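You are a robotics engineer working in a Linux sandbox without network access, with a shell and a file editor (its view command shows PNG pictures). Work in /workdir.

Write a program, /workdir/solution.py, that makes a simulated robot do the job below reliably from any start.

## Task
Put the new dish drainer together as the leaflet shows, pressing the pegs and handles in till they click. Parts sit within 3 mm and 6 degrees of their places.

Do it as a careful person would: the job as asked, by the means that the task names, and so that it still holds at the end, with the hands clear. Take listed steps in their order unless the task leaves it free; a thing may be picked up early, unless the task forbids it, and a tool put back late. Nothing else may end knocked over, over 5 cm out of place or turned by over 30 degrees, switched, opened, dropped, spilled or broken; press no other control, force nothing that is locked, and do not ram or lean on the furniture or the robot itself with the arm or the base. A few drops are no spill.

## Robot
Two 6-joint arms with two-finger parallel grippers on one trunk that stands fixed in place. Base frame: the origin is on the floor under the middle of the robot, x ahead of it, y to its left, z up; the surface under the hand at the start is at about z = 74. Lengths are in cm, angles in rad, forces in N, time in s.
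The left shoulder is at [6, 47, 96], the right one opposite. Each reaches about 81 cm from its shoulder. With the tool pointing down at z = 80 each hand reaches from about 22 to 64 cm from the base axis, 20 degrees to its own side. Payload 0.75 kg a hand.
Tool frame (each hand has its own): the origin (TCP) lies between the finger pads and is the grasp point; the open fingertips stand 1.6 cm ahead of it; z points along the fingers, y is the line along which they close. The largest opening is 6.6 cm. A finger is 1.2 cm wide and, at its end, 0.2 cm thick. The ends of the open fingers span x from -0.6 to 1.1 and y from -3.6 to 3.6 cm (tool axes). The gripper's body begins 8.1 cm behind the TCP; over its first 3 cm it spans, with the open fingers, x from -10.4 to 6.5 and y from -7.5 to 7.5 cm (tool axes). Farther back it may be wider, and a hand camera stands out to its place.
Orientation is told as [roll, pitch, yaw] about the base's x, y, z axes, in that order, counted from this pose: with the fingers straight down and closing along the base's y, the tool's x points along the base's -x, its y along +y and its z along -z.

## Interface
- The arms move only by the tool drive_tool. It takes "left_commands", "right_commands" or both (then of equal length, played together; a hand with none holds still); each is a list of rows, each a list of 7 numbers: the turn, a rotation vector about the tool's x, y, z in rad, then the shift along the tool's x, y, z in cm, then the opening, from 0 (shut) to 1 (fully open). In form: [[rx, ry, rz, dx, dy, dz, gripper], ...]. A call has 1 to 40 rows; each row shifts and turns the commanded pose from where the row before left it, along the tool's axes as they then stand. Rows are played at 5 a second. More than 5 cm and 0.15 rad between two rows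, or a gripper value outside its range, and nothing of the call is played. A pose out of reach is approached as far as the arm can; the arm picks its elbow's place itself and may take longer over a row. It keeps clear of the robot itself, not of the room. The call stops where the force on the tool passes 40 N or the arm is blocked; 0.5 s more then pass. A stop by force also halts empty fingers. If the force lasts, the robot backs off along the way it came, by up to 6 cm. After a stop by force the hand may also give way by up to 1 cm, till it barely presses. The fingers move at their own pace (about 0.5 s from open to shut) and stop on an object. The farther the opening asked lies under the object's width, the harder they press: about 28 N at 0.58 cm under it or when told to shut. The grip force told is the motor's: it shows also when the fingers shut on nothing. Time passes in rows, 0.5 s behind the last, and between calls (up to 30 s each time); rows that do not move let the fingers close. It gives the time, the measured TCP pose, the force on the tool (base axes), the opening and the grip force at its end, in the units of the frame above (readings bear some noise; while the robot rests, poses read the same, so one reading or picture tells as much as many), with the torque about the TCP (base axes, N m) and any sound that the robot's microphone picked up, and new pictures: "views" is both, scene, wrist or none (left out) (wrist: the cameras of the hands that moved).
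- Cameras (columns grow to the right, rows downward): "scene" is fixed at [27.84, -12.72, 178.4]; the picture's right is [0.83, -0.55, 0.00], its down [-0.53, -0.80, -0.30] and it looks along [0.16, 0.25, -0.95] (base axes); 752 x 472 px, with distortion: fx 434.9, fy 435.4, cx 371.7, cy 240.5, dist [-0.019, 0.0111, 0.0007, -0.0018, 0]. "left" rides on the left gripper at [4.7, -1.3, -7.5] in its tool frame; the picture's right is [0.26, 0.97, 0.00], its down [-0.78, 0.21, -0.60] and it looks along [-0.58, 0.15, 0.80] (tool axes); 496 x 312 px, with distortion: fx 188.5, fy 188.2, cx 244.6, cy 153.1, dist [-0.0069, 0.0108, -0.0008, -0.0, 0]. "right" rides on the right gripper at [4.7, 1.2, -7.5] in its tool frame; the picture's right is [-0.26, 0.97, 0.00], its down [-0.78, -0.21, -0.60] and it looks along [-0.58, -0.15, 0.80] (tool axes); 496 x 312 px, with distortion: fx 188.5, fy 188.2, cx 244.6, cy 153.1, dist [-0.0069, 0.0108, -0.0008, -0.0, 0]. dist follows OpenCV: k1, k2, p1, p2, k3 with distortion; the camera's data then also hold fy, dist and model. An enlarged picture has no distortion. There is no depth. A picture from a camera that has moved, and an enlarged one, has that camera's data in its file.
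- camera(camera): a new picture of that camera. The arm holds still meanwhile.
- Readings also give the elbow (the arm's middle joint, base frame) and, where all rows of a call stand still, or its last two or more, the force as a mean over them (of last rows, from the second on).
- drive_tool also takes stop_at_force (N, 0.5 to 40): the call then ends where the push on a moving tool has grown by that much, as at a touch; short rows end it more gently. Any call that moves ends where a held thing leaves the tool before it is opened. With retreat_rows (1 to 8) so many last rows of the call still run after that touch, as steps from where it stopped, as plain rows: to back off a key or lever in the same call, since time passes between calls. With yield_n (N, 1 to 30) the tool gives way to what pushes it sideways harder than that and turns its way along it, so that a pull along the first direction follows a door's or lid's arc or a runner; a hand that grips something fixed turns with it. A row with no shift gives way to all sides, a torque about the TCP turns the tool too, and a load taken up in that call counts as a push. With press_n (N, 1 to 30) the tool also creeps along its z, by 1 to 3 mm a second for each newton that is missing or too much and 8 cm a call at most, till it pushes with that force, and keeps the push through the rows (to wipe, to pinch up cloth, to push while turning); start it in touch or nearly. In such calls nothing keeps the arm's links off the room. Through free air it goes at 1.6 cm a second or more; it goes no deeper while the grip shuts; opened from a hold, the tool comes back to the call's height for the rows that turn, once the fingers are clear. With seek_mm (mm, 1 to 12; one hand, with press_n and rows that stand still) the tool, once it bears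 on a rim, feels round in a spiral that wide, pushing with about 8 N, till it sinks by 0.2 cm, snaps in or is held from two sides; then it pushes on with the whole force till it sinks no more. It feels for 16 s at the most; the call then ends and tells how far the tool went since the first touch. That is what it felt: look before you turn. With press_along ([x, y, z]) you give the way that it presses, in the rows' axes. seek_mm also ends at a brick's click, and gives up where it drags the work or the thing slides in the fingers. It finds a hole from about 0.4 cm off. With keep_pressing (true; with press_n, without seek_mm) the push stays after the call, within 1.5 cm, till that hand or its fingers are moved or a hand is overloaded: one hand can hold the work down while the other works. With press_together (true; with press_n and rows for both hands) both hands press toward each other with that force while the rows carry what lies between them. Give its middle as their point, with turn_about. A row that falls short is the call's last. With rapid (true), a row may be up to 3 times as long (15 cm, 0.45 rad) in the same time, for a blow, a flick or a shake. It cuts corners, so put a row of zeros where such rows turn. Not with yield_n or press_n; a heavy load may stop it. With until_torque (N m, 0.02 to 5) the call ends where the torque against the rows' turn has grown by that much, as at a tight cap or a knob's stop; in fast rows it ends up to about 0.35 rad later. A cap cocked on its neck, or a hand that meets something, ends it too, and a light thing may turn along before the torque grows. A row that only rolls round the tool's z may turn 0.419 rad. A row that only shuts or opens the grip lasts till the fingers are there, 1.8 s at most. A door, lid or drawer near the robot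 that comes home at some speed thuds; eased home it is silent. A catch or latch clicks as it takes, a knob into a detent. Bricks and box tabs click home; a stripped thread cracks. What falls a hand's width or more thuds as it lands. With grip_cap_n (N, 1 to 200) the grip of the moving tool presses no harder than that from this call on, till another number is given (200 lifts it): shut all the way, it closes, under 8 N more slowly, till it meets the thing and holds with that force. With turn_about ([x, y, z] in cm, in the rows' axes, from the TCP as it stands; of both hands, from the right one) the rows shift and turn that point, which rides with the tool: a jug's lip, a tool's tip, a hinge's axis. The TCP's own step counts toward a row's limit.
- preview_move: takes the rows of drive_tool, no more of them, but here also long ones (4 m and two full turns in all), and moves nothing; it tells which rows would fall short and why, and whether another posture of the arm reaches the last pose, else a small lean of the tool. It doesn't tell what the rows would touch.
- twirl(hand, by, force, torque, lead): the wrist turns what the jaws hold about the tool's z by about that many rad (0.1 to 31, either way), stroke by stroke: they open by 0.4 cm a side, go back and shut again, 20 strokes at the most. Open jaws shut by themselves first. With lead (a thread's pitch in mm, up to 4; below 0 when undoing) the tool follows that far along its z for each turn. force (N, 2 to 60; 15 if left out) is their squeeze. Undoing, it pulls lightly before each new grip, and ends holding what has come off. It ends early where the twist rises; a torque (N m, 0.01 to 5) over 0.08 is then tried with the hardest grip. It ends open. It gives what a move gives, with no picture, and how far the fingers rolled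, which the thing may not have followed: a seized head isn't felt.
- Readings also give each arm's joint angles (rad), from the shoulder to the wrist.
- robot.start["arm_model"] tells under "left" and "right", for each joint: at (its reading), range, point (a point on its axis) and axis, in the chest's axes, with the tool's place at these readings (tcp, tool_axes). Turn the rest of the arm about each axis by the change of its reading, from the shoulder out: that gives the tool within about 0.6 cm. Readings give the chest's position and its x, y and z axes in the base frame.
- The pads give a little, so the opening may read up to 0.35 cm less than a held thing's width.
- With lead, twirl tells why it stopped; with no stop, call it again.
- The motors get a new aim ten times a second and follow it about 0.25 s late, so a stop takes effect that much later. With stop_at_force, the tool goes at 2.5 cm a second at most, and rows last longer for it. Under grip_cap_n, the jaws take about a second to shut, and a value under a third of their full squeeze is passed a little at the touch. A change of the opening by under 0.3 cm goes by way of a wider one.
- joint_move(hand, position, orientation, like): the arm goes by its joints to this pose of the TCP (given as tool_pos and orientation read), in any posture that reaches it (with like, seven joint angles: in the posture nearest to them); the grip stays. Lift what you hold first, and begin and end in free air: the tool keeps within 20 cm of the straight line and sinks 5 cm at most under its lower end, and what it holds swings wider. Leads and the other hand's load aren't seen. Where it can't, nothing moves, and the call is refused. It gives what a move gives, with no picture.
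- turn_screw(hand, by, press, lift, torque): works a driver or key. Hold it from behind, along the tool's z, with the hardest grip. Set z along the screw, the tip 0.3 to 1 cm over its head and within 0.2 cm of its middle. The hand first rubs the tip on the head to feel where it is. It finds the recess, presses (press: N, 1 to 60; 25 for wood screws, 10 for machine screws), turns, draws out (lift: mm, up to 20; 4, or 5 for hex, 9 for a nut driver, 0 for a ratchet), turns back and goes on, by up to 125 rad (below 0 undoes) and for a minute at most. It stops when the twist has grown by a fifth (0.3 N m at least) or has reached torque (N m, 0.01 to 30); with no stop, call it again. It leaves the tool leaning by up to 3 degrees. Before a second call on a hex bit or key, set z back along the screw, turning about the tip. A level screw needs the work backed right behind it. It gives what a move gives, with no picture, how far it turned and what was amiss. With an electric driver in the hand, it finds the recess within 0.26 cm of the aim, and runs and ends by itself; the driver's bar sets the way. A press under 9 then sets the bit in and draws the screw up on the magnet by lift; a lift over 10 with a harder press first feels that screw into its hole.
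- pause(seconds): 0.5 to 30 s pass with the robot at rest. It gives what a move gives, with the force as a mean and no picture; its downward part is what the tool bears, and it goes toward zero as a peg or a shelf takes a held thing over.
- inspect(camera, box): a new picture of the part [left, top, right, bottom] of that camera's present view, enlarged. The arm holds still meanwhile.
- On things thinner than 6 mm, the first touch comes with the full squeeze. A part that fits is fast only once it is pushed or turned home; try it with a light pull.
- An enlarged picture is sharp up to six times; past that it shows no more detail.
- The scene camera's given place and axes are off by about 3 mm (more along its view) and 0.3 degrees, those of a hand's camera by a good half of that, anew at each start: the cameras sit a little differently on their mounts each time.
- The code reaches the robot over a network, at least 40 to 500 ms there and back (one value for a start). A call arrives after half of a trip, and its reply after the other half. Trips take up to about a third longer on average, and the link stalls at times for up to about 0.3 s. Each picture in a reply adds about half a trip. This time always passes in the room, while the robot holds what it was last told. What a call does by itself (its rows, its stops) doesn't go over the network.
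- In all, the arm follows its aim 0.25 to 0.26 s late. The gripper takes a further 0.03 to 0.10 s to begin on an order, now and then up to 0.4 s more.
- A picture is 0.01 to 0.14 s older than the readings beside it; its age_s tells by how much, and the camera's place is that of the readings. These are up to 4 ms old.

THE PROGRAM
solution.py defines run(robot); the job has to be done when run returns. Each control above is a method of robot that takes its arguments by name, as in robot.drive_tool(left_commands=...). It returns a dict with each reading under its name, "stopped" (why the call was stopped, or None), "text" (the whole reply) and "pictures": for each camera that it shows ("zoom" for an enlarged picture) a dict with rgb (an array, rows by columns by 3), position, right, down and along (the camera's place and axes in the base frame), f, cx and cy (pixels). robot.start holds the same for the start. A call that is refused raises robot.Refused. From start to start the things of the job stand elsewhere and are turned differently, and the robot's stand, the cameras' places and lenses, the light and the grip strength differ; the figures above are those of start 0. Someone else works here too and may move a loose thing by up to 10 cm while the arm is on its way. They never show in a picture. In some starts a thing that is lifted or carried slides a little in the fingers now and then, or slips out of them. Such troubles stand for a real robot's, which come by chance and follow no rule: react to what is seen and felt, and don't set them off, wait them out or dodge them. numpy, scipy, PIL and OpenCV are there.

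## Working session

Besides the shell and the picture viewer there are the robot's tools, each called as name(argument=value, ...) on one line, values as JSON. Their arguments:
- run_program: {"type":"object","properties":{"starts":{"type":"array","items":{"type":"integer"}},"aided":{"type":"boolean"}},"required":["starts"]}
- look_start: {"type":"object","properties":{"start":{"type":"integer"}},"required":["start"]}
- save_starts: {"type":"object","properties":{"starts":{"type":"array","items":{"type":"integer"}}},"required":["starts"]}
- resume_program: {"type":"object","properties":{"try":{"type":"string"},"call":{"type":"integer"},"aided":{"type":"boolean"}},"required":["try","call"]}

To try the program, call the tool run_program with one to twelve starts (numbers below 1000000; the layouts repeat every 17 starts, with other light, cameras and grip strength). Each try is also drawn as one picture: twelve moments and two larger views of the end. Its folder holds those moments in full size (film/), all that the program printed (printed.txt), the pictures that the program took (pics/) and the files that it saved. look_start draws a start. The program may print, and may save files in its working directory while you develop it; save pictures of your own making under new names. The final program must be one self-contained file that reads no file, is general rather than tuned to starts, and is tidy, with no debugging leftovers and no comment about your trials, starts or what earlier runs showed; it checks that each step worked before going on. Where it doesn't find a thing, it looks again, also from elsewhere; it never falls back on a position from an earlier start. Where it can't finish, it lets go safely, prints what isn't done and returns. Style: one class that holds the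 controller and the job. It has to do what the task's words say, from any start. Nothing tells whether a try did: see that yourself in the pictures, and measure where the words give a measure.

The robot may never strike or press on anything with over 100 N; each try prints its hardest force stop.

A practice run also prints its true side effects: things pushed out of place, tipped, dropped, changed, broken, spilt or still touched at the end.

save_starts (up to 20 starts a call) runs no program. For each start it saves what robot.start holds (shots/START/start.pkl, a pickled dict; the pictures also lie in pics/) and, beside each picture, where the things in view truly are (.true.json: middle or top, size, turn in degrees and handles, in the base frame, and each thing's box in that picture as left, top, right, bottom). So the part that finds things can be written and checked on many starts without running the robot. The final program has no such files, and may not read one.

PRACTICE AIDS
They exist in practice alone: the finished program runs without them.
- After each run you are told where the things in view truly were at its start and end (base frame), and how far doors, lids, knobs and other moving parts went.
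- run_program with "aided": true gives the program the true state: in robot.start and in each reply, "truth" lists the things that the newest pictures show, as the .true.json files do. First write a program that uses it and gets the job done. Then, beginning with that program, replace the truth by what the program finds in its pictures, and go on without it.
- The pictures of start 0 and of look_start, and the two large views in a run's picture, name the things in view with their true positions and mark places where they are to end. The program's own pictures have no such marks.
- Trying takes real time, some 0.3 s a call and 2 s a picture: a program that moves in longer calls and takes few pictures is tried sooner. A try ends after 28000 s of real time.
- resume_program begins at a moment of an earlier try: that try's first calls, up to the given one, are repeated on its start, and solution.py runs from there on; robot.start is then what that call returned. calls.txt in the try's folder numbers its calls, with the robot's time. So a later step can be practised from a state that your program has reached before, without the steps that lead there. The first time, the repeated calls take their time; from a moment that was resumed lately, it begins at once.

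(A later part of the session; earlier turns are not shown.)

```bash
cd /workdir; cat dev/f_job.py; cat dev/g_dev.py; cat dev/mk.sh
```

```text
# ---------------------------------------------------------------- the job

WRIST_BOX = [90, 0, 406, 199]
# The empty hand comes over a thing with its TCP at this height.
HOVER_Z = TABLE_Z + 14.2
# From these places, on its own side, a hand looks for what the scene camera does not show.
LOOKOUTS = [(24, 44), (24, 16), (40, 30)]
# Where a part's foot is slid over the rim of its socket: first across the part, then round a spiral.
SEARCH = [(0, 0), (0, 0.22), (0, -0.22)] + [((0.22 + 0.018 * k) * math.sin(k), -(0.22 + 0.018 * k) * math.cos(k)) for k in range(1, 16)]
# How many of these points are tried. A handle would swing in the fingers, so it is lifted and set down anew instead.
FEELS = dict(tall=7, low=7, cup=len(SEARCH), handle=1, peg=len(SEARCH))
# Where there is no other room to turn the base, it may push a tray this far from where that first stood.
NUDGE = 2.4
NAMES = dict(tall="tall hoop", low="low hoop", cup="cup", handle="handle", peg="peg")
CLICKING, ARCHES = ("handle", "peg"), ("tall", "low", "handle")


class DrainerJob:
    """Puts the drainer together. A step that does not work out raises RuntimeError."""

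    def __init__(self, robot):
        self.robot, self.state, self.clicked = robot, robot.start, False
        self.arms = {}
        for hand in SHOULDER:
            read = self.read(hand)
            mount = inverse(read) @ make_view(robot.start["pictures"][hand]).T
            self.arms[hand] = SimpleNamespace(aim=read, opening=FULL_OPENING, sag=np.zeros(6), skew=np.zeros(6), parked=False, told_mount=mount, mount=mount)
        self.dishes, self.tray_homes, self.edge, self.open_ground, self.bare_table = {}, {}, None, None, None
        # A part's host is a dish, a hand or None for the table; "at" is its pose there.
        starts = [(kind, tray, flat(x, y, FLOOR_Z)) for tray in HOLDERS for kind, x, y in HOLDERS[tray]] + [("cup", None, None)] * 2
        self.parts = [SimpleNamespace(kind=kind, host=host, at=at, seat=None, askew=False, tried={hand: np.zeros(len(GRASPS[kind][1])) for hand in SHOULDER})
                      for kind, host, at in starts]
        self.troubles = self.drags = 0

    @property
    def filled(self):
        return [part.seat for part in self.parts if part.host == "base"]

    # ------------------------------------------------------------ moving

    def read(self, hand):
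        return tool_pose(self.state[hand + "_tool_pos"], self.state[hand + "_orientation"])

    def skewed(self, hand, T, sign=1):
        """From poses as the motors read them to the true ones, or back."""
        turn = flat(0, 0, 0, bearing(hand, T.reshape(-1, 4, 4).mean(0)))[:3, :3]
        return moved(T, sign * (self.arms[hand].skew.reshape(2, 3) @ turn.T).ravel())

    def tool(self, hand):
        return self.skewed(hand, self.read(hand))

    def effort(self, hand, tools, lift, margin=0.0):
        """What it costs the arm to come down to these poses from so high above them."""
        reads = self.skewed(hand, tools, -1)
        costs, near = strain(hand, lifted(reads, lift), margin), reads[..., 0, 3] < 31
        costs[near] += 50 * (body_gap(reads[near]) < 0)
        return costs

    def listen(self, reply):
        """Keeps track of the catch of the part in work: it snaps as it takes and pops as it lets go."""
        for sound in re.findall("snap|click|pop", reply["text"]):
            self.clicked = sound != "pop"
        self.note("", reply=reply)
        return reply

    def drive(self, hand, aims):
        """Plays the aims with the hand's present opening."""
        arm = self.arms[hand]
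        aims = [pose_of(hand, joints_of(hand, T)) for T in aims]
        rows = rows_through([arm.aim, *aims], arm.opening)
        for first in range(0, len(rows), 40):
            self.state = self.listen(self.robot.drive_tool(**{hand + "_commands": rows[first:first + 40]}, views="none"))
            if self.state["stopped"]:
                arm.aim = self.read(hand)
                raise RuntimeError(f"the {hand} arm was stopped: {self.state['stopped']}")
            if "out of reach" in self.state["text"]:
                arm.aim = self.resting_aim(hand)
                raise RuntimeError(f"the {hand} arm fell short")
        arm.aim = aims[-1]

    def track(self, hand, targets, pace, load=0.0):
        """Aims that take the tool on straight lines through true poses, leading each joint by its play, and the last joint angles."""
        arm = self.arms[hand]
        corners = [self.read(hand)] + [self.skewed(hand, T, -1) for T in targets]
        q, side, aims = joints_of(hand, corners[0]), np.zeros(6), []
        for A, B in zip(corners, corners[1:]):
            for T in line(hand, A, B, pace):
                goal = joints_of(hand, T)
                turning = np.abs(goal - q) > 0.0008
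                side, q = np.where(turning, np.sign(goal - q), side), np.where(turning, goal, q)
                aims.append(pose_of(hand, goal - arm.sag + load + play(goal) * side))
        return aims, goal

    def go(self, hand, *targets, pace=3.5, learn=0.0):
        """Through the poses. After a way through free air, this share of what is missing is put down to the joints' sag."""
        arm = self.arms[hand]
        aims, goal = self.track(hand, targets, pace)
        self.drive(hand, aims + aims[-1:] * 2 + [pose_of(hand, goal - arm.sag)])
        arm.sag += learn * np.clip(joints_of(hand, self.read(hand)) - goal, -0.02, 0.02)

    def settle(self, hand, target, point=(0, 0, 0), within=0.2):
        """Brings this point of the tool right over its place. Each joint comes from the side that a way down would take."""
        arm = self.arms[hand]
        for gain in (0.8, 0.5, 0.4, 0.3):
            aims, goal = self.track(hand, [target], 1.2)
            lead = play(goal) * np.where(joints_of(hand, lifted(pose_of(hand, goal), -1)) - goal > -0.0008, 1, -1)
            back, forth, middle = (pose_of(hand, goal - arm.sag + share * lead) for share in (-1.1, 1, 0))
            self.drive(hand, aims[:-1] + [back] * 3 + [forth] * 3 + [middle])
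            arm.sag += gain * np.clip(joints_of(hand, self.read(hand)) - goal, -0.02, 0.02)
            miss = carry(self.tool(hand), point) - carry(target, point)
            self.note("settle", miss)
            if math.hypot(*miss[:2]) < within and abs(miss[2]) < 0.3:
                break

    def bear(self, hand, force, over):
        """Slides the tool, level, to over that pose while it bears down with this force; tells how far it sank."""
        height = self.tool(hand)[2, 3]
        target = lifted(over, height - over[2, 3])
        q = joints_of(hand, self.skewed(hand, target, -1))
        torque = joint_rates(hand, q)[2] * -force / 100
        slide, _ = self.track(hand, [target], 0.15, torque / STIFFNESS)
        down = pose_of(hand, q - self.arms[hand].sag + play(q) * np.clip(torque / 0.2, -1, 1) + torque / STIFFNESS)
        self.drive(hand, slide + slide[-1:] + [down] * 3)
        return height - self.tool(hand)[2, 3]

    def resting_aim(self, hand):
        return pose_of(hand, joints_of(hand, self.read(hand)) - self.arms[hand].sag)

    def relax(self, hand):
        self.drive(hand, [self.resting_aim(hand)] * 3)

    def set_opening(self, hand, opening):
        self.arms[hand].opening = opening
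        self.drive(hand, [self.arms[hand].aim] * 3)
        return self.state[hand + "_opening"]

    def rise(self, hand):
        """Straight up till the hand and what it holds are over everything, gently at first."""
        T, part = self.tool(hand), self.held(hand)
        way = TABLE_Z + FLOOR_Z + CARRY - self.place_of(part)[2, 3] if part else HOVER_Z - T[2, 3]
        if way > 0.5:
            first, _ = self.track(hand, [lifted(T, min(way, 2.4))], 0.6)
            rest, goal = self.track(hand, [lifted(T, way)], 1.6)
            self.drive(hand, first + rest[1:] + rest[-1:] + [pose_of(hand, goal - self.arms[hand].sag)])

    def gate(self, hand, x, y, z):
        """A pose on the hand's own side, with the wrist unturned."""
        place = x, math.copysign(y, SHOULDER[hand][1]), z
        return tool_pose(place, (0, 0, bearing(hand, pose(place))))

    def park(self, hand):
        """Takes the hand out of the scene camera's view and the other hand's way."""
        if not self.arms[hand].parked:
            self.rise(hand)
            self.go(hand, lifted(self.tool(hand), 1.5), self.gate(hand, 27, 26, 103), self.gate(hand, 12, 19, 102), self.gate(hand, -2, 21, 100))
            self.arms[hand].parked = True

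    def travel(self, hand, T):
        """Over everything to a pose that is itself high enough."""
        arm = self.arms[hand]
        for other in SHOULDER.keys() - {hand}:
            self.park(other)
        self.rise(hand)
        gates = [self.gate(hand, 12, 19, 102), self.gate(hand, 27, 26, 103)] if arm.parked else [lifted(self.tool(hand), 1.5)]
        arm.parked = False
        self.go(hand, *gates, lifted(T, 2.0), T, learn=0.7)

    # ------------------------------------------------------------ seeing

    def held(self, hand):
        return next((part for part in self.parts if part.host == hand), None)

    def place_of(self, part):
        if part.host in SHOULDER:
            return self.tool(part.host) @ part.at
        return self.dishes[part.host] @ part.at if part.host else part.at

    def standing(self, *but):
        """The parts (kind, pose) that stand on the table or in a dish."""
        return [(p.kind, self.place_of(p)) for p in self.parts if p.host not in SHOULDER and p.at is not None and not any(p is q for q in but)]

    def group(self, host):
        return [(host, self.dishes[host], -1)] + [(p.kind, self.place_of(p), 1.15) for p in self.parts if p.host == host]

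    def look(self, camera, box=None):
        rows, columns, _ = self.robot.start["pictures"][camera]["rgb"].shape
        box = np.clip(box or [0, 0, columns, rows], 0, [columns, rows] * 2).astype(int).tolist()
        return make_view(self.listen(self.robot.inspect(camera=camera, box=box))["pictures"]["zoom"])

    def scene_zoom(self, point, half):
        whole = make_view(self.robot.start["pictures"]["scene"])
        middle, depth = project(whole, point)
        return self.look("scene", [*(middle - half * whole.f / depth), *(middle + half * whole.f / depth)])

    def scene_view(self):
        view = self.look("scene")
        for hand in SHOULDER:
            hide_arm(view, hand, self.read(hand), self.state[hand + "_elbow"])
        return view

    def find_mount(self, hand):
        """Finds where the hand's camera truly sits from where it sees the open fingers."""
        arm, view = self.arms[hand], self.look(hand)
        view.T = arm.told_mount
        steps = grid(span(0.5, 0.1), span(0.5, 0.1), span(0.7, 0.1), [0], [0], [0])
        E, score = register(view, [("fingers", np.eye(4), -9)], (), pose(view.T[:3, 3]), [0.2, 0.2, 0.3, 0.003, 0.003, 0.003], steps, 2)
        self.note("mount", hand, score, E[:3, 3])
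        if score > 0.55:
            arm.mount = inverse(E) @ view.T

    def wrist_view(self, hand, box=WRIST_BOX):
        """A view of the hand's camera, in which a held part has been located."""
        arm, part, opening = self.arms[hand], self.held(hand), self.state[hand + "_opening"]
        view = self.look(hand, box)
        view.read = view.T @ inverse(arm.told_mount)
        view.tool = self.skewed(hand, view.read)
        view.T = view.tool @ arm.mount
        if part:
            self.check_grip(hand)
            view.fingers = arm.mount, opening
            self.locate_held(view, part)
            view.fingers = None
            view.hidden |= grown(silhouette(view, part.kind, view.tool @ part.at), 2)
        hide_fingers(view, view.tool, opening)
        return view

    def table_views(self, missing):
        """Views of the table: first with the arms aside, then with each free hand held high, set right by the dishes that are not missing."""
        for hand in SHOULDER:
            self.park(hand)
        yield self.scene_view()
        for hand, (x, y) in [(hand, spot) for spot in LOOKOUTS for hand in ("right", "left") if not self.held(hand)]:
            self.travel(hand, flat(x, math.copysign(y, SHOULDER[hand][1]), 101) @ TOOL_DOWN)
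            yield self.scene_view()
            view = self.wrist_view(hand, None)
            things = [thing for name in self.dishes if name not in missing for thing in self.group(name)]
            if things:
                self.orient(hand, view, things, True)
            yield view

    def survey(self):
        """Finds the base, the trays, the loose cups and the free ground."""
        dishes, cups, scene = ["base", *HOLDERS], [part for part in self.parts if not part.host], None
        for view in self.table_views(dishes):
            masks = colours(view)
            scene = scene or (view, masks)
            self.edge = self.edge or table_edge(view, masks)
            for name in list(dishes):
                contents = [(p.kind, p.at) for p in self.parts if p.host == name]
                T, score = find_dish(view, masks, name, contents, [self.dishes[name]] if name in self.dishes else [])
                self.note("survey", name, score, T[:2, 3], math.degrees(yaw_of(T)))
                if score > 0.33:
                    self.dishes[name] = T
                if score > 0.33 or not (contents or name == "base"):
                    dishes.remove(name)
            if cups and not dishes:
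                cups = self.find_cups(view, masks, cups, view is scene[0])
            self.note("view", view=view)
            if not cups and not dishes:
                break
        else:
            raise RuntimeError(f"not in sight: {', '.join(dishes + [cup.kind for cup in cups])}")
        for tray in HOLDERS:
            if tray not in self.tray_homes or math.dist(self.tray_homes[tray][:2, 3], self.dishes[tray][:2, 3]) > 2 * NUDGE:
                self.tray_homes[tray] = self.dishes[tray]
        self.open_ground, self.bare_table = ground(*scene, self.standing() + list(self.dishes.items()), self.edge)

    def find_cups(self, view, masks, cups, zoom):
        """Gives these cups the places of the cups that the view shows; tells which are left over."""
        others, found = [(kind, T, -1) for kind, T in self.standing(*cups)], []
        for x, y in cup_guesses(view, masks):
            inside = [name for name, T in self.dishes.items() if (np.abs(carry(inverse(T), (x, y, 0))[:2]) < SHAPES[name].edges[:, :2].max(0) - 1.5).all()]
            if "base" not in inside and x > self.edge:
                fits = [fit_flat(view, "cup", [], flat(x, y, TABLE_Z + FLOOR_Z * bool(inside), yaw), others, 1.5, 0.2) for yaw in (0, 0.52, 1.05)]
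                found.append(max(fits, key=lambda fit: fit[1]))
        cups = list(cups)
        for T, score in sorted(found, key=lambda fit: -fit[1]):
            if cups and score > 0.35 and all(math.dist(T[:2, 3], P[:2, 3]) > 5 for kind, P in self.standing(*cups) if kind == "cup"):
< truncated lines 281-545 >
... for repair in range(3):
            if self.sits(hand, part, place) or repair == 2:
                break
            self.grasp(hand, part, inverse(part.gripped))
            self.put(hand, part, "base", place)

    def home_of(self, hand, part):
        host, at = part.home
        return self.best_turn(hand, part, self.dishes[host] @ at if host else at)[1]

    def set_aside(self, cup, course):
        """Stands a cup on free ground, on the table or in the pegs' tray, out of the way of the drags to come."""
        drags, tray = [move for move in course if move.path], self.dishes["peg_tray"]
        rims = [gaps_to(self.dishes[name], (14.5, 11.5), 1.8) for name in HOLDERS]
        holders = [gaps_to(tray @ flat(x, y, 0), HOLDER[kind][:2], 0) for kind, x, y in HOLDERS["peg_tray"]]
        room = np.maximum(np.min([self.bare_table - 1.5, *rims], axis=0), np.min([-rims[1] - 0.3, self.bare_table, *holders], axis=0))
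        for T in [self.dishes["base"]] + [T for move in drags for T in move.path]:
            room = np.minimum(room, gaps_to(T, (17, 11.5), 1.65) - 1.5 * (rims[1] > 0))
        cells = grid(MAP_X, MAP_Y)
        spots = [((T @ move.hold[0])[:2, 3], 9) for move in drags for T in move.path]
        for point, radius in spots + [(T[:2, 3], 5 if kind == "cup" else 2) for kind, T in self.standing(cup)]:
            room = np.minimum(room, np.linalg.norm(cells - point, axis=1).reshape(room.shape) - radius)
        options = []
        for hand in SHOULDER:
            far = np.linalg.norm(cells - SHOULDER[hand][:2], axis=1).reshape(room.shape)
            worth = np.minimum(room, 6.5) - 0.02 * np.abs(far - 38) - 9 * ((far > 60) | (far < 26) | (np.abs(MAP_Y) > 56))
            x, y, _ = peaks(worth[None], 1, 0)[0]
            place = flat(x, y, TABLE_Z + FLOOR_Z * (at_cells(rims[1], np.array([x, y])) < 0), yaw_of(tray))
            cost, _, G, _ = self.choose(cup, {hand: place})
            options.append((cost + 3 * max(0, 4.5 - worth.max()) ** 2, hand, G, place))
        cost, hand, G, place = min(options, key=lambda option: option[0])
        self.note("ASIDE", hand, cost, cup.at[:2, 3], place[:2, 3])
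        if cost > 12:
            raise RuntimeError("there is no room to set a cup aside")
        cup.seat = None
        self.grasp(hand, cup, G)
        self.put(hand, cup, None, self.best_turn(hand, cup, place)[1])

    def drag(self, hand, hold, path):
        """Slides the base along the path."""
        G, width, _ = hold
        arm = self.arms[hand]
        self.come_over(hand, self.dishes["base"] @ G, self.group("base"), width + 1.35, 3.6)
        self.settle(hand, lifted(self.dishes["base"] @ G, 2.4), within=0.25)
        self.settle(hand, self.dishes["base"] @ G)
        try:
            found = self.set_opening(hand, 0)
            self.note("hold", found, width, self.state[hand + "_grip_force"])
            if abs(found - width) > 0.45:
                raise RuntimeError("the fingers missed the base")
            tools = [lifted(T @ G, 0.1) for T in path[1:]]
            self.go(hand, *tools, pace=0.9)
            for _ in range(2):
                miss = step_between(self.tool(hand), tools[-1]) * [1, 1, 0, 0, 0, 1]
                self.note("dragged", miss, self.state[hand + "_opening"], self.truth(None, None))
                if not 0.6 < math.hypot(*miss[:2]) + 15 * abs(miss[5]) < 4:
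                    break
                self.drive(hand, [moved(arm.aim, miss * k / 3) for k in (1, 2, 3, 3, 3)])
        finally:
            self.relax(hand)
            T = self.tool(hand) @ inverse(G)
            self.dishes["base"] = flat(*T[:2, 3], TABLE_Z, yaw_of(T))
            self.set_opening(hand, width + 1.0)
            self.rise(hand)

    # ------------------------------------------------------------ planning

    def plan(self):
        """The drags of the base and the seatings that finish the job, in the leaflet's order."""
        loose, trays = [p for p in self.parts if p.host != "base"], [self.dishes[tray] for tray in HOLDERS]
        cups = [p for p in loose if p.kind == "cup"]
        gaps = np.min([self.open_ground] + [gaps_to(T, (14.5, 11.5), 1.8) for T in trays], axis=0)
        bounds = np.min([self.open_ground + 0.6] + [gaps_to(T, (14.5, 11.5), 1.8) + NUDGE for T in self.tray_homes.values()], axis=0)
        near_cups = np.min([np.full(gaps.shape, 99.0)] + [gaps_to(cup.at, (2.6, 2.6), 0.6) for cup in cups], axis=0)
        lattice = base_lattice(self.dishes["base"], gaps, bounds, near_cups, self.edge)
        heights = height_map(balls_of([(p.kind, self.place_of(p)) for p in loose if p.host]), trays)
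        margins, reaches = np.where(np.arange(len(lattice.poses)) == lattice.here, 0, 0.7), {}

        def reach(hand, seat):
            if (hand, seat) not in reaches:
                places = lattice.poses @ seat_pose(seat)
                near = (np.linalg.norm(places[:, :2, 3] - SHOULDER[hand][:2], axis=1) < 73) & (places[:, 0, 3] > self.edge + 0.5)
                bases, tools = lattice.poses[near], seat_pose(seat) @ GRASPS[seat[0]][0]
                costs = self.effort(hand, bases[:, None, None] @ tools, CARRY, margins[near, None, None]) if near.any() else np.zeros((0, *tools.shape[:2]))
                for k in np.ndindex(tools.shape[:2]):
                    able = costs[(..., *k)] < 6
                    costs[(able, *k)] += 3 * bumps(bases[able], tools[k], GRIP[seat[0]][3], heights)
                reaches[hand, seat] = near, costs
            return reaches[hand, seat]

        def seating(seat, part, done):
            kind, costs = seat[0], np.full(len(lattice.poses), NEVER)
            poses, styles = GRASPS[kind]
            crowd = crowding(seat_pose(seat) @ poses, GRIP[kind][3], balls_of([(other[0], seat_pose(other)) for other in done]))
            sources = np.array([self.place_of(p) for p in ([part] if part else loose) if p.kind == kind])
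            for hand in SHOULDER:
                picks = styles + self.effort(hand, sources[:, None, None] @ poses, CARRY).min(2).mean(0)
                if picks.min() < 8:
                    near, puts = reach(hand, seat)
                    costs[near] = np.minimum(costs[near], (puts + crowd + picks[:, None]).min((1, 2)))
            return np.where(costs < 10, costs, NEVER) + lattice.unease

        steps = []
        for kind in dict.fromkeys(seat[0] for seat in SEATS if seat not in self.filled):
            seats = [seat for seat in SEATS if seat[0] == kind and seat not in self.filled]
            parts = [cups, cups[::-1]] if kind == "cup" else [[None] * len(seats)]
            steps.append([list(zip(order, those)) for order in (seats, seats[::-1]) for those in parts])
        course, total = cheapest_course(lattice, hold_graph(lattice, heights, self.effort), steps, self.filled, seating, 1.5 * self.drags)
        self.note("PLAN", total, len(lattice.poses), *[(m.hand, m.hold[0][:2, 3], m.hold[2], m.path[-1][:2, 3], math.degrees(yaw_of(m.path[-1]))) if m.path else m.seat[0] + str(SEATS.index(m.seat)) for m in course])
        if not course:
            raise RuntimeError("no place for the base brings its seats within reach")
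        return course

    def in_the_way(self, cup, move):
        balls = balls_of([(cup.kind, cup.at)])
        return any(at_cells(gaps_to(T, (17, 11.5), 1.65), cup.at[:2, 3]) < 4.6 or clearance(T @ move.hold[0], FULL_OPENING, balls) < 1.2 for T in move.path)

    def follow(self, course):
        """Does the course up to and with its first drag."""
        for k, move in enumerate(course):
            if not move.path:
                self.fit(move.seat, move.part)
                if move.seat not in self.filled:
                    raise RuntimeError(f"the {move.seat[0]} had to go back")
                continue
            for cup in [p for p in self.parts if not p.host]:
                if self.in_the_way(cup, move):
                    self.set_aside(cup, course[k:])
            self.drag(move.hand, move.hold, move.path)
            self.drags += 1
            return

    def advance(self):
        """Looks the table over and goes on with the job."""
        self.survey()
        loaded = [hand for hand in SHOULDER if self.held(hand)]
        for hand in loaded:
            self.check_grip(hand)
            self.deliver(hand, self.held(hand))
        if not loaded:
            self.follow(self.plan())

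    def withdraw(self, hand):
        """Stands what the hand still holds where it came from, and takes the hand clear."""
        part = self.held(hand)
        if part:
            self.put(hand, part, None, self.home_of(hand, part))
        self.park(hand)

    def attempt(self, step, *arguments):
        """Tells whether the step worked out."""
        try:
            step(*arguments)
            return True
        except (RuntimeError, self.robot.Refused) as trouble:
            print(trouble)
            self.note("TROUBLE", str(trouble))
            self.troubles += 1
            return False

    def run(self):
        for hand in SHOULDER:
            self.attempt(self.find_mount, hand)
        while len(self.filled) < len(SEATS) and self.troubles < 6:
            self.attempt(self.advance)
        for hand in sorted(SHOULDER, key=lambda hand: not self.held(hand)):
            if not self.attempt(self.withdraw, hand):
                self.attempt(self.withdraw, hand)
        undone = [f"a {NAMES[part.kind]} is not in its socket" for part in self.parts if part.host != "base" or part.askew]
        print("Not done: " + "; ".join(undone) if undone else "The drainer is put together.")
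        self.note("END", len(self.filled), self.verdict())


def run(robot):
    DrainerJob(robot).run()
import pickle
np.set_printoptions(precision=2, suppress=True, linewidth=200)
LOG = open("log.txt", "w"); VIEWS = []
NCALL = [0]; DUMP = [None]; TRUTH = [None]
def _note(self, *a, view=None, reply=None):
    if reply is not None:
        NCALL[0] += 1
        if reply.get('truth'): TRUTH[0] = reply['truth']
        if 'zoom' in reply.get('pictures', {}) and 'heard' not in reply['text']: return
        odd = [l for l in reply['text'].split('\n') if not l.startswith(('time', 'left_', 'right_', 'chest', 'left joints', 'right joints', 'stops so far')) and l.strip()]
        if odd: print('   TEXT', ' / '.join(odd)[:300], file=LOG, flush=True)
        return
    def f(x):
        if isinstance(x, np.ndarray) and x.shape == (6,): return "[%.2f %.2f %.2f | %.1f %.1f %.1f]" % (*x[:3], *np.degrees(x[3:]))
        if isinstance(x, float): return "%.2f" % x
        if isinstance(x, tuple): return "(" + " ".join(map(f, x)) + ")"
        return str(x)
    tag = ""
    if view is not None:
        tag = "#%d" % len(VIEWS); VIEWS.append(1)
        raw = view.rgb.astype(np.uint8)[:, :, ::-1]
        im = cv2.resize(raw, None, fx=2, fy=2, interpolation=cv2.INTER_LINEAR)
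        for px, n, way, w in view.drawn:
            for p, nn, aa, b in zip(px, n, way, w):
                q = (p + 0.5) * 2 - 0.5; t = nn[::-1] * [1, -1] * 1.2
                cv2.line(im, tuple(np.rint((q - t) * 8).astype(int)), tuple(np.rint((q + t) * 8).astype(int)), (0, 255, 0) if b > 0.2 and abs(aa) < 1.2 else (255, 0, 255), 1, cv2.LINE_AA, 3)
        cv2.putText(im, tag + " " + str(a[0]), (5, im.shape[0] - 8), 0, 0.8, (0, 255, 255), 2)
        cv2.imwrite("v%03d.jpg" % (len(VIEWS) - 1), im)
    print("%.0f/%d" % (self.state["time"], NCALL[0]), *map(f, a), tag, file=LOG, flush=True)
DrainerJob.note = _note
_mv = make_view
def make_view(p):
    v = _mv(p); v.drawn = []; return v
_reg = register
def register(view, *a, **k):
    n = len(view.fits); T0 = view.T.copy(); out = _reg(view, *a, **k)
    if DUMP[0] and hasattr(view, 'tool'):
        pickle.dump(dict(png=cv2.imencode('.png', view.rgb.astype(np.uint8))[1], T=T0, f=view.f, centre=view.centre, hidden=cv2.imencode('.png', view.hidden)[1], fingers=view.fingers,
                         tool=view.tool, read=view.read, args=a[:4], wide=len(a) > 4 and a[4] is not None, out=out, call=NCALL[0], truth=TRUTH[0]), DUMP[0]); DUMP[0].flush()
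    for rows, E in view.fits[n:]:
        if len(rows): view.drawn.append(match_edges(view, rows, E, 2.5))
    return out
KIND = {'drainer base': 'base', 'tall plate hoop': 'tall', 'low plate hoop': 'low', 'cutlery cup': 'cup', 'tumbler peg': 'peg', 'drainer handle': 'handle'}
def true_things(truth):
    return [(KIND[t['name']], flat(*t['centre'][:2], t['foot_top_z'][0], np.radians(t['yaw'] + (90 if KIND[t['name']] in ('tall', 'low', 'handle') else 0)))) for t in truth if t['name'] in KIND]
def true_survey(job):
    W = true_things(job.robot.camera(camera='scene')['truth'])
    job.dishes['base'] = [T for k, T in W if k == 'base'][0]
    H = [T for k, T in W if k in ('tall', 'low')]; P = [T for k, T in W if k == 'peg']; G = [T for k, T in W if k == 'handle']
    job.dishes['hoop_tray'] = flat(*np.mean([T[:2, 3] for T in H], 0), 74, wrap(yaw_of(H[0]), np.pi))
    job.dishes['peg_tray'] = flat(*np.mean([T[:2, 3] for T in P], 0), 74, wrap(yaw_of(G[0]), np.pi)) @ pose((10.5, 0, 0))
    for p, T in zip(job.parts[-2:], [T for k, T in W if k == 'cup']): p.at = T
def _truth(self, part, place):
    tr = self.state.get('truth')
    if not tr: return ''
    out = ''
    b = [t for t in tr if t['name'] == 'drainer base']
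    if b:
        self._tb = flat(*b[0]['centre'][:2], 74, np.radians(b[0]['yaw']))
    if part is not None:
        S = getattr(self, '_tb', self.dishes['base']) @ inverse(self.dishes['base']) @ place
        c = [t for t in tr if KIND.get(t['name']) == part.kind]
        if c:
            t = min(c, key=lambda t: np.linalg.norm(np.array(t['centre'][:2]) - S[:2, 3]))
            out = 'TRUE d %s z %.1f yaw %.0f tilt %s' % ((np.array(t['centre'][:2]) - S[:2, 3]) @ S[:2, :2], t['centre'][2] - t['size'][2] / 2 - 74.4, np.degrees(wrap(np.radians(t['yaw']) - yaw_of(S), np.pi / 2)), t['tilt'])
    if b: out += ' base %s %s' % (b[0]['centre'][:2], b[0]['yaw'])
    return out
DrainerJob.truth = _truth
def _verdict(self):
    tr = self.robot.camera(camera='scene').get('truth')
    if not tr: return ''
    b = [t for t in tr if t['name'] == 'drainer base'][0]; B = flat(*b['centre'][:2], 74, np.radians(b['yaw'])); bad = []
    for seat in SEATS:
        S = B @ seat_pose(seat); c = [t for t in tr if KIND.get(t['name']) == seat[0]]
        if not c: bad.append(seat); continue
        t = min(c, key=lambda t: np.linalg.norm(np.array(t['centre'][:2]) - S[:2, 3]))
        d = np.linalg.norm(np.array(t['centre'][:2]) - S[:2, 3]); z = t['centre'][2] - t['size'][2] / 2 - 74.4
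        if d > 0.35 or z > 0.3 or t['tilt'] > 4: bad.append((seat[0], round(d, 2), round(z, 2), t['tilt']))
    return 'VERDICT ' + (str(bad) if bad else 'ok')
DrainerJob.verdict = _verdict
cd /workdir; python dev/build.py a_geom.py b_model.py c_vision.py d_arm.py $(ls dev | grep '^e_.*py$') f_job.py g_dev.py $1 && python -c "import ast;ast.parse(open('solution.py').read())"; date
```

```bash
cd /workdir; sed -n 278,548p dev/f_job.py
```

```text
        cups = list(cups)
        for T, score in sorted(found, key=lambda fit: -fit[1]):
            if cups and score > 0.35 and all(math.dist(T[:2, 3], P[:2, 3]) > 5 for kind, P in self.standing(*cups) if kind == "cup"):
                cup = cups.pop(int(np.argmin([0 if cup.at is None else math.dist(cup.at[:2, 3], T[:2, 3]) for cup in cups])))
                cup.at = fit_flat(self.scene_zoom(T[:3, 3] + 5 * UP, 10), "cup", [], T, others, 0.6, 0.2, 4)[0] if zoom else T
                self.note("survey cup", score, cup.at[:3, 3], math.degrees(yaw_of(cup.at)))
        return cups

    def locate_held(self, view, part):
        """Finds how the part lies in the fingers: about as it was gripped, unless the view plainly shows that it has slid."""
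        frame = view.tool @ pose((0.25, 0, 0.7))
        swings = part.kind in ARCHES
        slides = grid(span(0.6, 0.15), [0], span(1.05, 0.175), span(0.06 * swings, 0.03), span(0.15 + 0.09 * swings, 0.03), [0])
        slides = (slides.reshape(-1, 3) @ frame[:3, :3].T).reshape(-1, 6)
        sunk = TABLE_Z + MOUTH_Z - (view.tool @ part.at)[2, 3] - 0.3
        slid, slid_score = register(view, [(part.kind, view.tool @ part.at, sunk)], (), frame, [0.5, 0.15, 0.6, 0.06, 0.12, 0.02], slides, 3)
        kept, score = register(view, [(part.kind, view.tool @ part.gripped, sunk)], (), frame, [0.12, 0.12, 0.1, 0.03, 0.02, 0.02])
        slid, kept = inverse(view.tool) @ slid @ view.tool @ part.at, inverse(view.tool) @ kept @ view.tool @ part.gripped
        self.note("held", score, step_between(part.gripped, kept), slid_score, step_between(part.gripped, slid))
        if slid_score > max(0.35, score + (0.15 if part.kind == "peg" and not part.pressed else 0.05)):
            part.at = slid
        elif score > 0.3:
            part.at = kept

    def orient(self, hand, view, things, wide):
        """Finds how the hand truly stands from where its view shows these things; tells whether they were seen there."""
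        for steps in [None][wide:] + [grid([0], [0], [0], span(0.14, 0.014), span(0.14, 0.014), span(0.12, 0.03))]:
            E, score = register(view, things, (), pose(view.T[:3, 3]), [1.5, 1.5, 1.0, 0.06, 0.06, 0.06], steps)
            if score > 0.55:
                break
        skew = step_between(view.read, inverse(E) @ view.tool).reshape(2, 3) @ flat(0, 0, 0, bearing(hand, view.read))[:3, :3]
        self.note("hand", things[0][0], score, skew.ravel(), view=view)
        if score < (0.45 if wide and not self.troubles else 0.33) or np.linalg.norm(skew[0]) > 3.5 or np.linalg.norm(skew[1]) > 0.2:
            return False
        view.tool, view.T, self.arms[hand].skew = inverse(E) @ view.tool, inverse(E) @ view.T, skew.ravel()
        return True

    def sight(self, hand, things, wide=False):
        """A view of the hand's camera, by which the hand has been set right against these things."""
        view = self.wrist_view(hand)
        if not self.orient(hand, view, things, wide):
            raise RuntimeError(f"the {things[0][0]} is not where it was")
        return view

    # ------------------------------------------------------------ handling

    def check_grip(self, hand):
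        """A part that has left the fingers is looked for where it came from."""
        part = self.held(hand)
        if self.state[hand + "_opening"] < GRIP[part.kind][1] / 2:
            part.host, part.at = part.home
            raise RuntimeError(f"the {part.kind} has slipped out of the fingers")

    def come_over(self, hand, T, things, opening, height):
        """Brings the open hand to this height over T by the sight of these things; gives the last view."""
        self.rise(hand)
        self.arms[hand].opening = opening
        high = lifted(T, HOVER_Z - T[2, 3])
        self.travel(hand, high)
        self.sight(hand, things, wide=True)
        self.go(hand, high, lifted(T, height), pace=1.6, learn=0.5)
        return self.sight(hand, things)

    def gape(self, part, host):
        return GRIP[part.kind][3 if host == "base" else 2]

    def grasp(self, hand, part, G):
        """Shuts the hand on the part, with the tool at G in the part's frame."""
        kind, P, opening = part.kind, self.place_of(part), self.gape(part, part.host)
        clear = SHAPES[kind].balls[:, 2].max() - GRIP[kind][0] + 1.3
        view = self.come_over(hand, P @ G, self.group(part.host) if part.host else [(kind, P, 0.8)], opening, clear + 1.4)
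        if part.host:
            E, score = register(view, [(kind, P, 1.15)], (), P, [0.1, 0.1, 0.02, 0.02, 0.02, 0.02])
            self.note("part", score, step_between(P, E @ P))
            if score < 0.3:
                raise RuntimeError(f"the {kind} is not where it should stand")
            P = E @ P
        self.settle(hand, lifted(P @ G, clear + 0.8), within=0.3)
        self.settle(hand, P @ G)
        at = inverse(self.tool(hand)) @ P
        width = self.set_opening(hand, 0)
        self.note("grip", width, self.state[hand + "_grip_force"])
        if abs(width - GRIP[kind][1]) > 0.4:
            self.set_opening(hand, opening)
            raise RuntimeError(f"the fingers missed the {kind}")
        at[1, 3] -= carry(at, GRIP[kind][0] * UP)[1]
        if part.host != "base":
            part.home, part.rounds, self.clicked = (part.host, part.at), 0, False
        part.host, part.at, part.gripped, part.pressed = hand, at, at, False

    def aim(self, part, place, height, aside=(0, 0)):
        """The tool's pose that holds the part so high over the place, and so far aside in the place's axes."""
        return place @ pose((*aside, height)) @ inverse(part.at)

    def offset(self, part, place):
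        """How the part lies off the place, in the place's axes."""
        return step_between(np.eye(4), inverse(place) @ self.place_of(part))

    def insert(self, hand, part, host, place):
        """Sets the held part into the dish's socket at this place, and presses it home."""
        if self.ease(hand, part, place):
            return
        self.travel(hand, self.aim(part, place, CARRY))
        self.sight(hand, self.group(host), wide=True)
        self.go(hand, self.aim(part, place, CARRY), self.aim(part, place, 3.0), pace=1.5, learn=0.5)
        lead = np.zeros(2)
        for attempt in range(8 if FEELS[part.kind] == 1 else 4):
            middle = lead + 0.6 * np.array(SEARCH[max(0, attempt - 1)]) * (FEELS[part.kind] == 1)
            self.sight(hand, self.group(host))
            self.settle(hand, self.aim(part, place, 1.75, middle), part.at[:3, 3], 0.12)
            if FEELS[part.kind] == 1:
                self.sight(hand, self.group(host))
                if math.dist(self.offset(part, place)[:2], middle) > 0.14:
                    self.settle(hand, self.aim(part, place, 1.75, middle), part.at[:3, 3], 0.12)
            self.note("over", attempt, self.offset(part, place), self.truth(part, place))
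            if self.feel_in(hand, part, host, place, middle):
                self.note("RESULT", part.kind, attempt)
                return
            pitch = self.offset(part, place)[4]
            if part.kind in ARCHES and abs(pitch) > 0.07:
                lead[0] += 0.12 * np.sign(pitch)
            self.relax(hand)
            self.go(hand, lifted(self.tool(hand), 2.8 - self.offset(part, place)[2]), pace=0.5)
        raise RuntimeError(f"the {part.kind} does not go in")

    def feel_in(self, hand, part, host, place, middle):
        """Lowers the part and slides it over the socket's rim till it sinks in; tells whether it is home."""
        drift, level = np.zeros(2), None
        self.go(hand, self.aim(part, place, 0.8, middle), pace=0.3)
        self.note("down", self.offset(part, place), self.truth(part, place))
        for aside in middle + SEARCH[:FEELS[part.kind]]:
            for _ in range(3):
                sunk = self.bear(hand, 3, self.aim(part, place, 0, aside - drift))
                here = self.offset(part, place)
                self.note("touch", aside, here, self.truth(part, place))
                if sunk < 0.1 or here[2] < 0.7:
                    break
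            if part.kind == "handle" and not self.clicked:
                self.sight(hand, self.group(host))
                here = self.offset(part, place)
                self.note("touching", here, self.truth(part, place))
                if abs(here[4]) > 0.1:
                    return False
            if level is None:
                level = math.inf if part.kind == "peg" else max(0.8, here[2] - 0.3)
            if self.clicked or here[2] < level:
                if self.press_home(hand, part, host, place, aside):
                    return True
                here = self.offset(part, place)
                if abs(here[4]) > 0.07 or math.hypot(*here[:2]) > 0.9:
                    return False
                level = here[2] - 0.25
            drift = np.clip(drift + 0.5 * (here[:2] - aside), -0.3, 0.3)
        return False

    def press_home(self, hand, part, host, place, aside):
        """Presses the part down; tells whether it has clicked or, if it is one that doesn't, is seen to sit on the socket's floor."""
        clicks = part.kind in CLICKING and host == "base"
        height = self.offset(part, place)[2]
        if not clicks and height > 0.2:
            self.go(hand, self.aim(part, place, max(-0.1, height - 0.6), aside), pace=0.25)
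        for force in (6, 9, 12, 15, 18) if clicks else (4, 6, 8):
            sunk = self.bear(hand, force, self.aim(part, place, 0, aside))
            here = self.offset(part, place)
            self.note("push", force, here, self.truth(part, place))
            if self.ease(hand, part, place):
                return True
            if math.hypot(*here[:2]) > 0.9 or (not clicks and here[2] < 0.25 and sunk < 0.15) or (force > 8 and here[2] > 0.9):
                break
        self.relax(hand)
        part.pressed = True
        self.sight(hand, self.group(host))
        here = self.offset(part, place)
        self.note("seated", here, self.truth(part, place))
        return not clicks and here[2] < 0.4 and math.hypot(*here[:2]) < 0.6 and abs(here[4]) < 0.07

    def ease(self, hand, part, place):
        """Sets a part that has clicked upright under a light push; tells whether its catch holds."""
        for _ in range(2):
            if self.clicked:
                self.bear(hand, 3, self.aim(part, place, 0))
                self.note("eased", self.offset(part, place), self.truth(part, place))
        return self.clicked

    def stand(self, hand, part, place):
        """Lowers the held part till it stands at this place."""
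        self.travel(hand, self.aim(part, place, CARRY + FLOOR_Z))
        self.wrist_view(hand)
        self.go(hand, self.aim(part, place, CARRY + FLOOR_Z), self.aim(part, place, 2.5), pace=1.5, learn=0.7)
        self.settle(hand, self.aim(part, place, 1.5), part.at[:3, 3], 0.4)
        self.go(hand, self.aim(part, place, 0.3), pace=0.4)
        for _ in range(8):
            if self.bear(hand, 4, self.aim(part, place, 0)) < 0.08:
                break
        self.relax(hand)
        self.note("stood", self.offset(part, place))

    def put(self, hand, part, host, place):
        """Puts the held part at this place, in a dish or on the table, and lets go of it."""
        if host:
            self.insert(hand, part, host, place)
            at = inverse(self.dishes[host]) @ place
        else:
            self.stand(hand, part, place)
            T = self.place_of(part)
            at = flat(*T[:2, 3], place[2, 3], yaw_of(T))
        self.set_opening(hand, self.gape(part, host))
        part.host, part.at = host, at
        self.rise(hand)

    def sits(self, hand, part, place):
        """Looks whether the part that was let go stands in its socket as it should; if not, notes how it stands."""
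        view, things = self.sight(hand, self.group("base")), [(part.kind, place, 1.15)]
        steps = grid([0], [0], [0.6, 1.2], span(0.12, 0.12), span(0.12, 0.12), [0])
        steps = (steps.reshape(-1, 3) @ place[:3, :3].T).reshape(-1, 6)
        E, score = register(view, things, (), place, [0.1, 0.1, 0.1, 0.06, 0.06, 0.03])
        raised, raised_score = register(view, things, (), place, [0.2, 0.2, 0.6, 0.08, 0.08, 0.03], steps)
        found = (raised if raised_score > score + 0.15 else E) @ place
        self.note("CHECK", part.kind, score, step_between(np.eye(4), inverse(place) @ found), raised_score, self.truth(part, place), view=view)
        part.askew = (max(score, raised_score) < 0.3 or found[2, 3] - place[2, 3] > 0.45 or tilt_of(found) > (0.05 if part.kind == "peg" else 0.08)
                      or (part.kind in CLICKING and not self.clicked))
        if part.askew:
            part.at = inverse(self.dishes["base"]) @ found
        return not part.askew

    def grasp_costs(self, hand, part, tools, opening):
        return self.effort(hand, tools, CARRY) + crowding(tools, opening, balls_of(self.standing(part)))

    def choose(self, part, places):
        """The cheapest way to take the part to the place given for each hand: its cost, the hand, the grasp and its style."""
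        (poses, styles), options = GRASPS[part.kind], []
        for hand, place in places.items():
            picks = self.grasp_costs(hand, part, self.place_of(part) @ poses, GRIP[part.kind][2])
            totals = styles + part.tried[hand] + picks.min(1) + self.grasp_costs(hand, part, place @ poses, GRIP[part.kind][3]).min(1)
            style = np.argmin(totals)
            options.append((totals[style], hand, poses[style, np.argmin(picks[style])], style))
        return min(options, key=lambda option: option[0])

    def best_turn(self, hand, part, place):
        """The cost of bringing the held part to the place, and the turn of the place that suits the hand best."""
        count = GRASPS[part.kind][0].shape[1]
        places = np.array([place @ flat(0, 0, 0, 2 * math.pi * k / count) for k in range(count)])
        costs = self.grasp_costs(hand, part, places @ inverse(part.at), GRIP[part.kind][3])
        return costs.min(), places[np.argmin(costs)]

    def fit(self, seat, part):
        """Fetches this part, or any of the right kind, and seats it."""
        places = dict.fromkeys(SHOULDER, self.dishes["base"] @ seat_pose(seat))
        parts = [part] if part else [p for p in self.parts if p.kind == seat[0] and p.host != "base"]
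        cost, hand, G, style, part = min([(*self.choose(p, places), p) for p in parts], key=lambda option: option[0])
        self.note("FIT", seat, hand, cost, tilt_of(G @ TOOL_DOWN))
        if cost > 12:
            raise RuntimeError(f"the {part.kind} cannot be taken to its seat")
        part.seat = seat
        part.tried[hand][style] += 0.7
        self.grasp(hand, part, G)
        self.deliver(hand, part)

    def deliver(self, hand, part):
        """Seats the held part, and again if it then stands askew. Where the seat is out of reach, or has failed twice, the part goes back."""
        part.rounds += 1
        cost, place = self.best_turn(hand, part, self.dishes["base"] @ seat_pose(part.seat)) if part.seat else (NEVER, None)
        if cost > 14 or part.rounds > 2:
            self.put(hand, part, part.home[0], self.home_of(hand, part))
            return
        self.put(hand, part, "base", place)
        self.troubles = self.drags = 0
        for repair in range(3):
            if self.sits(hand, part, place) or repair == 2:
                break
            self.grasp(hand, part, inverse(part.gripped))
```

run_program(starts=[37,50], aided=true)

```text
start 37: the program ran to its end; ended at 970 s after 435 calls; force stops 0; side effects: none; picture: runs/028_start37/film.png
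truly, at the start (base frame, cm): drainer base middle [47.3, -3.9, 75.2], turned -89.0 degrees; tall plate hoop middle [54.5, 33.9, 79.1], turned -90.0 degrees; tall plate hoop middle [40.5, 26.9, 79.1], turned -90.0 degrees; tall plate hoop middle [54.5, 19.9, 79.1], turned -90.0 degrees; low plate hoop middle [40.5, 33.9, 77.7], turned -90.0 degrees; low plate hoop middle [54.5, 26.9, 77.7], turned -90.0 degrees; low plate hoop middle [40.5, 19.9, 77.7], turned -90.0 degrees; cutlery cup middle [54.6, -31.5, 79.1], turned -89.0 degrees; cutlery cup middle [30.3, -12.7, 78.7], turned -110.0 degrees; tumbler peg middle [34.6, -31.0, 79.1], turned 91.0 degrees; tumbler peg middle [34.7, -36.0, 79.1], turned 91.0 degrees; tumbler peg middle [34.9, -41.0, 79.1], turned 91.0 degrees; tumbler peg middle [35.0, -46.0, 79.1], turned 91.0 degrees; drainer handle middle [51.3, -40.1, 77.6], turned -89.0 degrees; drainer handle middle [51.5, -46.1, 77.6], turned -89.0 degrees; peg packing tray middle [45.3, -38.3, 74.8], turned -89.0 degrees
truly, at the end (base frame, cm): drainer base middle [40.4, -6.2, 75.2], turned -55.0 degrees; tall plate hoop middle [38.9, 3.5, 79.2], turned 125.0 degrees; tall plate hoop middle [37.2, 5.8, 79.2], turned 125.0 degrees; tall plate hoop middle [40.5, 1.1, 79.2], turned 125.0 degrees; low plate hoop middle [43.8, -3.7, 77.8], turned -55.0 degrees; low plate hoop middle [42.1, -1.3, 77.8], turned -55.0 degrees; low plate hoop middle [45.5, -6.1, 77.8], turned 125.0 degrees; cutlery cup middle [46.1, -13.9, 79.2], turned 125.0 degrees; cutlery cup middle [51.8, -9.9, 79.2], turned -145.0 degrees; tumbler peg middle [40.7, -19.1, 79.2], turned 34.0 degrees; tumbler peg middle [36.5, -13.3, 79.3], turned 34.0 degrees; tumbler peg middle [32.4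, -7.3, 79.2], turned 34.0 degrees; tumbler peg middle [28.4, -1.4, 79.2], turned 34.0 degrees; drainer handle middle [49.1, -18.7, 77.7], turned -55.0 degrees; drainer handle middle [31.8, 6.3, 77.7], turned -55.0 degrees
The drainer is put together.

start 50: the program ran to its end; ended at 886 s after 415 calls; force stops 0; side effects: none; picture: runs/028_start50/film.png
truly, at the start (base frame, cm): drainer base middle [49.1, 11.0, 75.2], turned -87.0 degrees; tall plate hoop middle [52.5, 48.5, 79.1], turned -90.0 degrees; tall plate hoop middle [38.5, 41.5, 79.1], turned -90.0 degrees; tall plate hoop middle [52.5, 34.5, 79.1], turned -90.0 degrees; low plate hoop middle [38.5, 48.5, 77.7], turned -90.0 degrees; low plate hoop middle [52.5, 41.5, 77.7], turned -90.0 degrees; low plate hoop middle [38.5, 34.5, 77.7], turned -90.0 degrees; cutlery cup middle [55.0, -15.0, 79.1], turned -90.0 degrees; cutlery cup middle [34.4, -39.3, 78.7], turned 34.0 degrees; tumbler peg middle [35.0, -14.0, 79.1], turned 90.0 degrees; tumbler peg middle [35.0, -19.0, 79.1], turned 90.0 degrees; tumbler peg middle [35.0, -24.0, 79.1], turned 90.0 degrees; tumbler peg middle [35.0, -29.0, 79.1], turned 90.0 degrees; drainer handle middle [51.5, -23.5, 77.6], turned -90.0 degrees; drainer handle middle [51.5, -29.5, 77.6], turned -90.0 degrees; hoop packing tray middle [45.5, 41.5, 74.8], turned -90.0 degrees
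truly, at the end (base frame, cm): drainer base middle [42.4, 2.2, 75.2], turned -26.0 degrees; tall plate hoop middle [38.8, 8.6, 79.2], turned -26.0 degrees; tall plate hoop middle [33.6, 11.1, 79.2], turned -26.0 degrees; tall plate hoop middle [36.2, 9.9, 79.2], turned -26.0 degrees; low plate hoop middle [44.0, 6.1, 77.8], turned -26.0 degrees; low plate hoop middle [46.6, 4.8, 77.8], turned 154.0 degrees; low plate hoop middle [41.4, 7.3, 77.8], turned -26.0 degrees; cutlery cup middle [54.0, 4.6, 79.2], turned 64.0 degrees; cutlery cup middle [51.0, -1.7, 79.2], turned 64.0 degrees; tumbler peg middle [29.6, 0.4, 79.2], turned -85.0 degrees; tumbler peg middle [36.0, -2.7, 79.2], turned 4.0 degrees; tumbler peg middle [42.5, -5.9, 79.2], turned 124.0 degrees; tumbler peg middle [49.0, -9.0, 79.2], turned 125.0 degrees; drainer handle middle [56.1, -4.4, 77.7], turned -26.0 degrees; drainer handle middle [28.7, 8.8, 77.7], turned -26.0 degrees
The drainer is put together.
```

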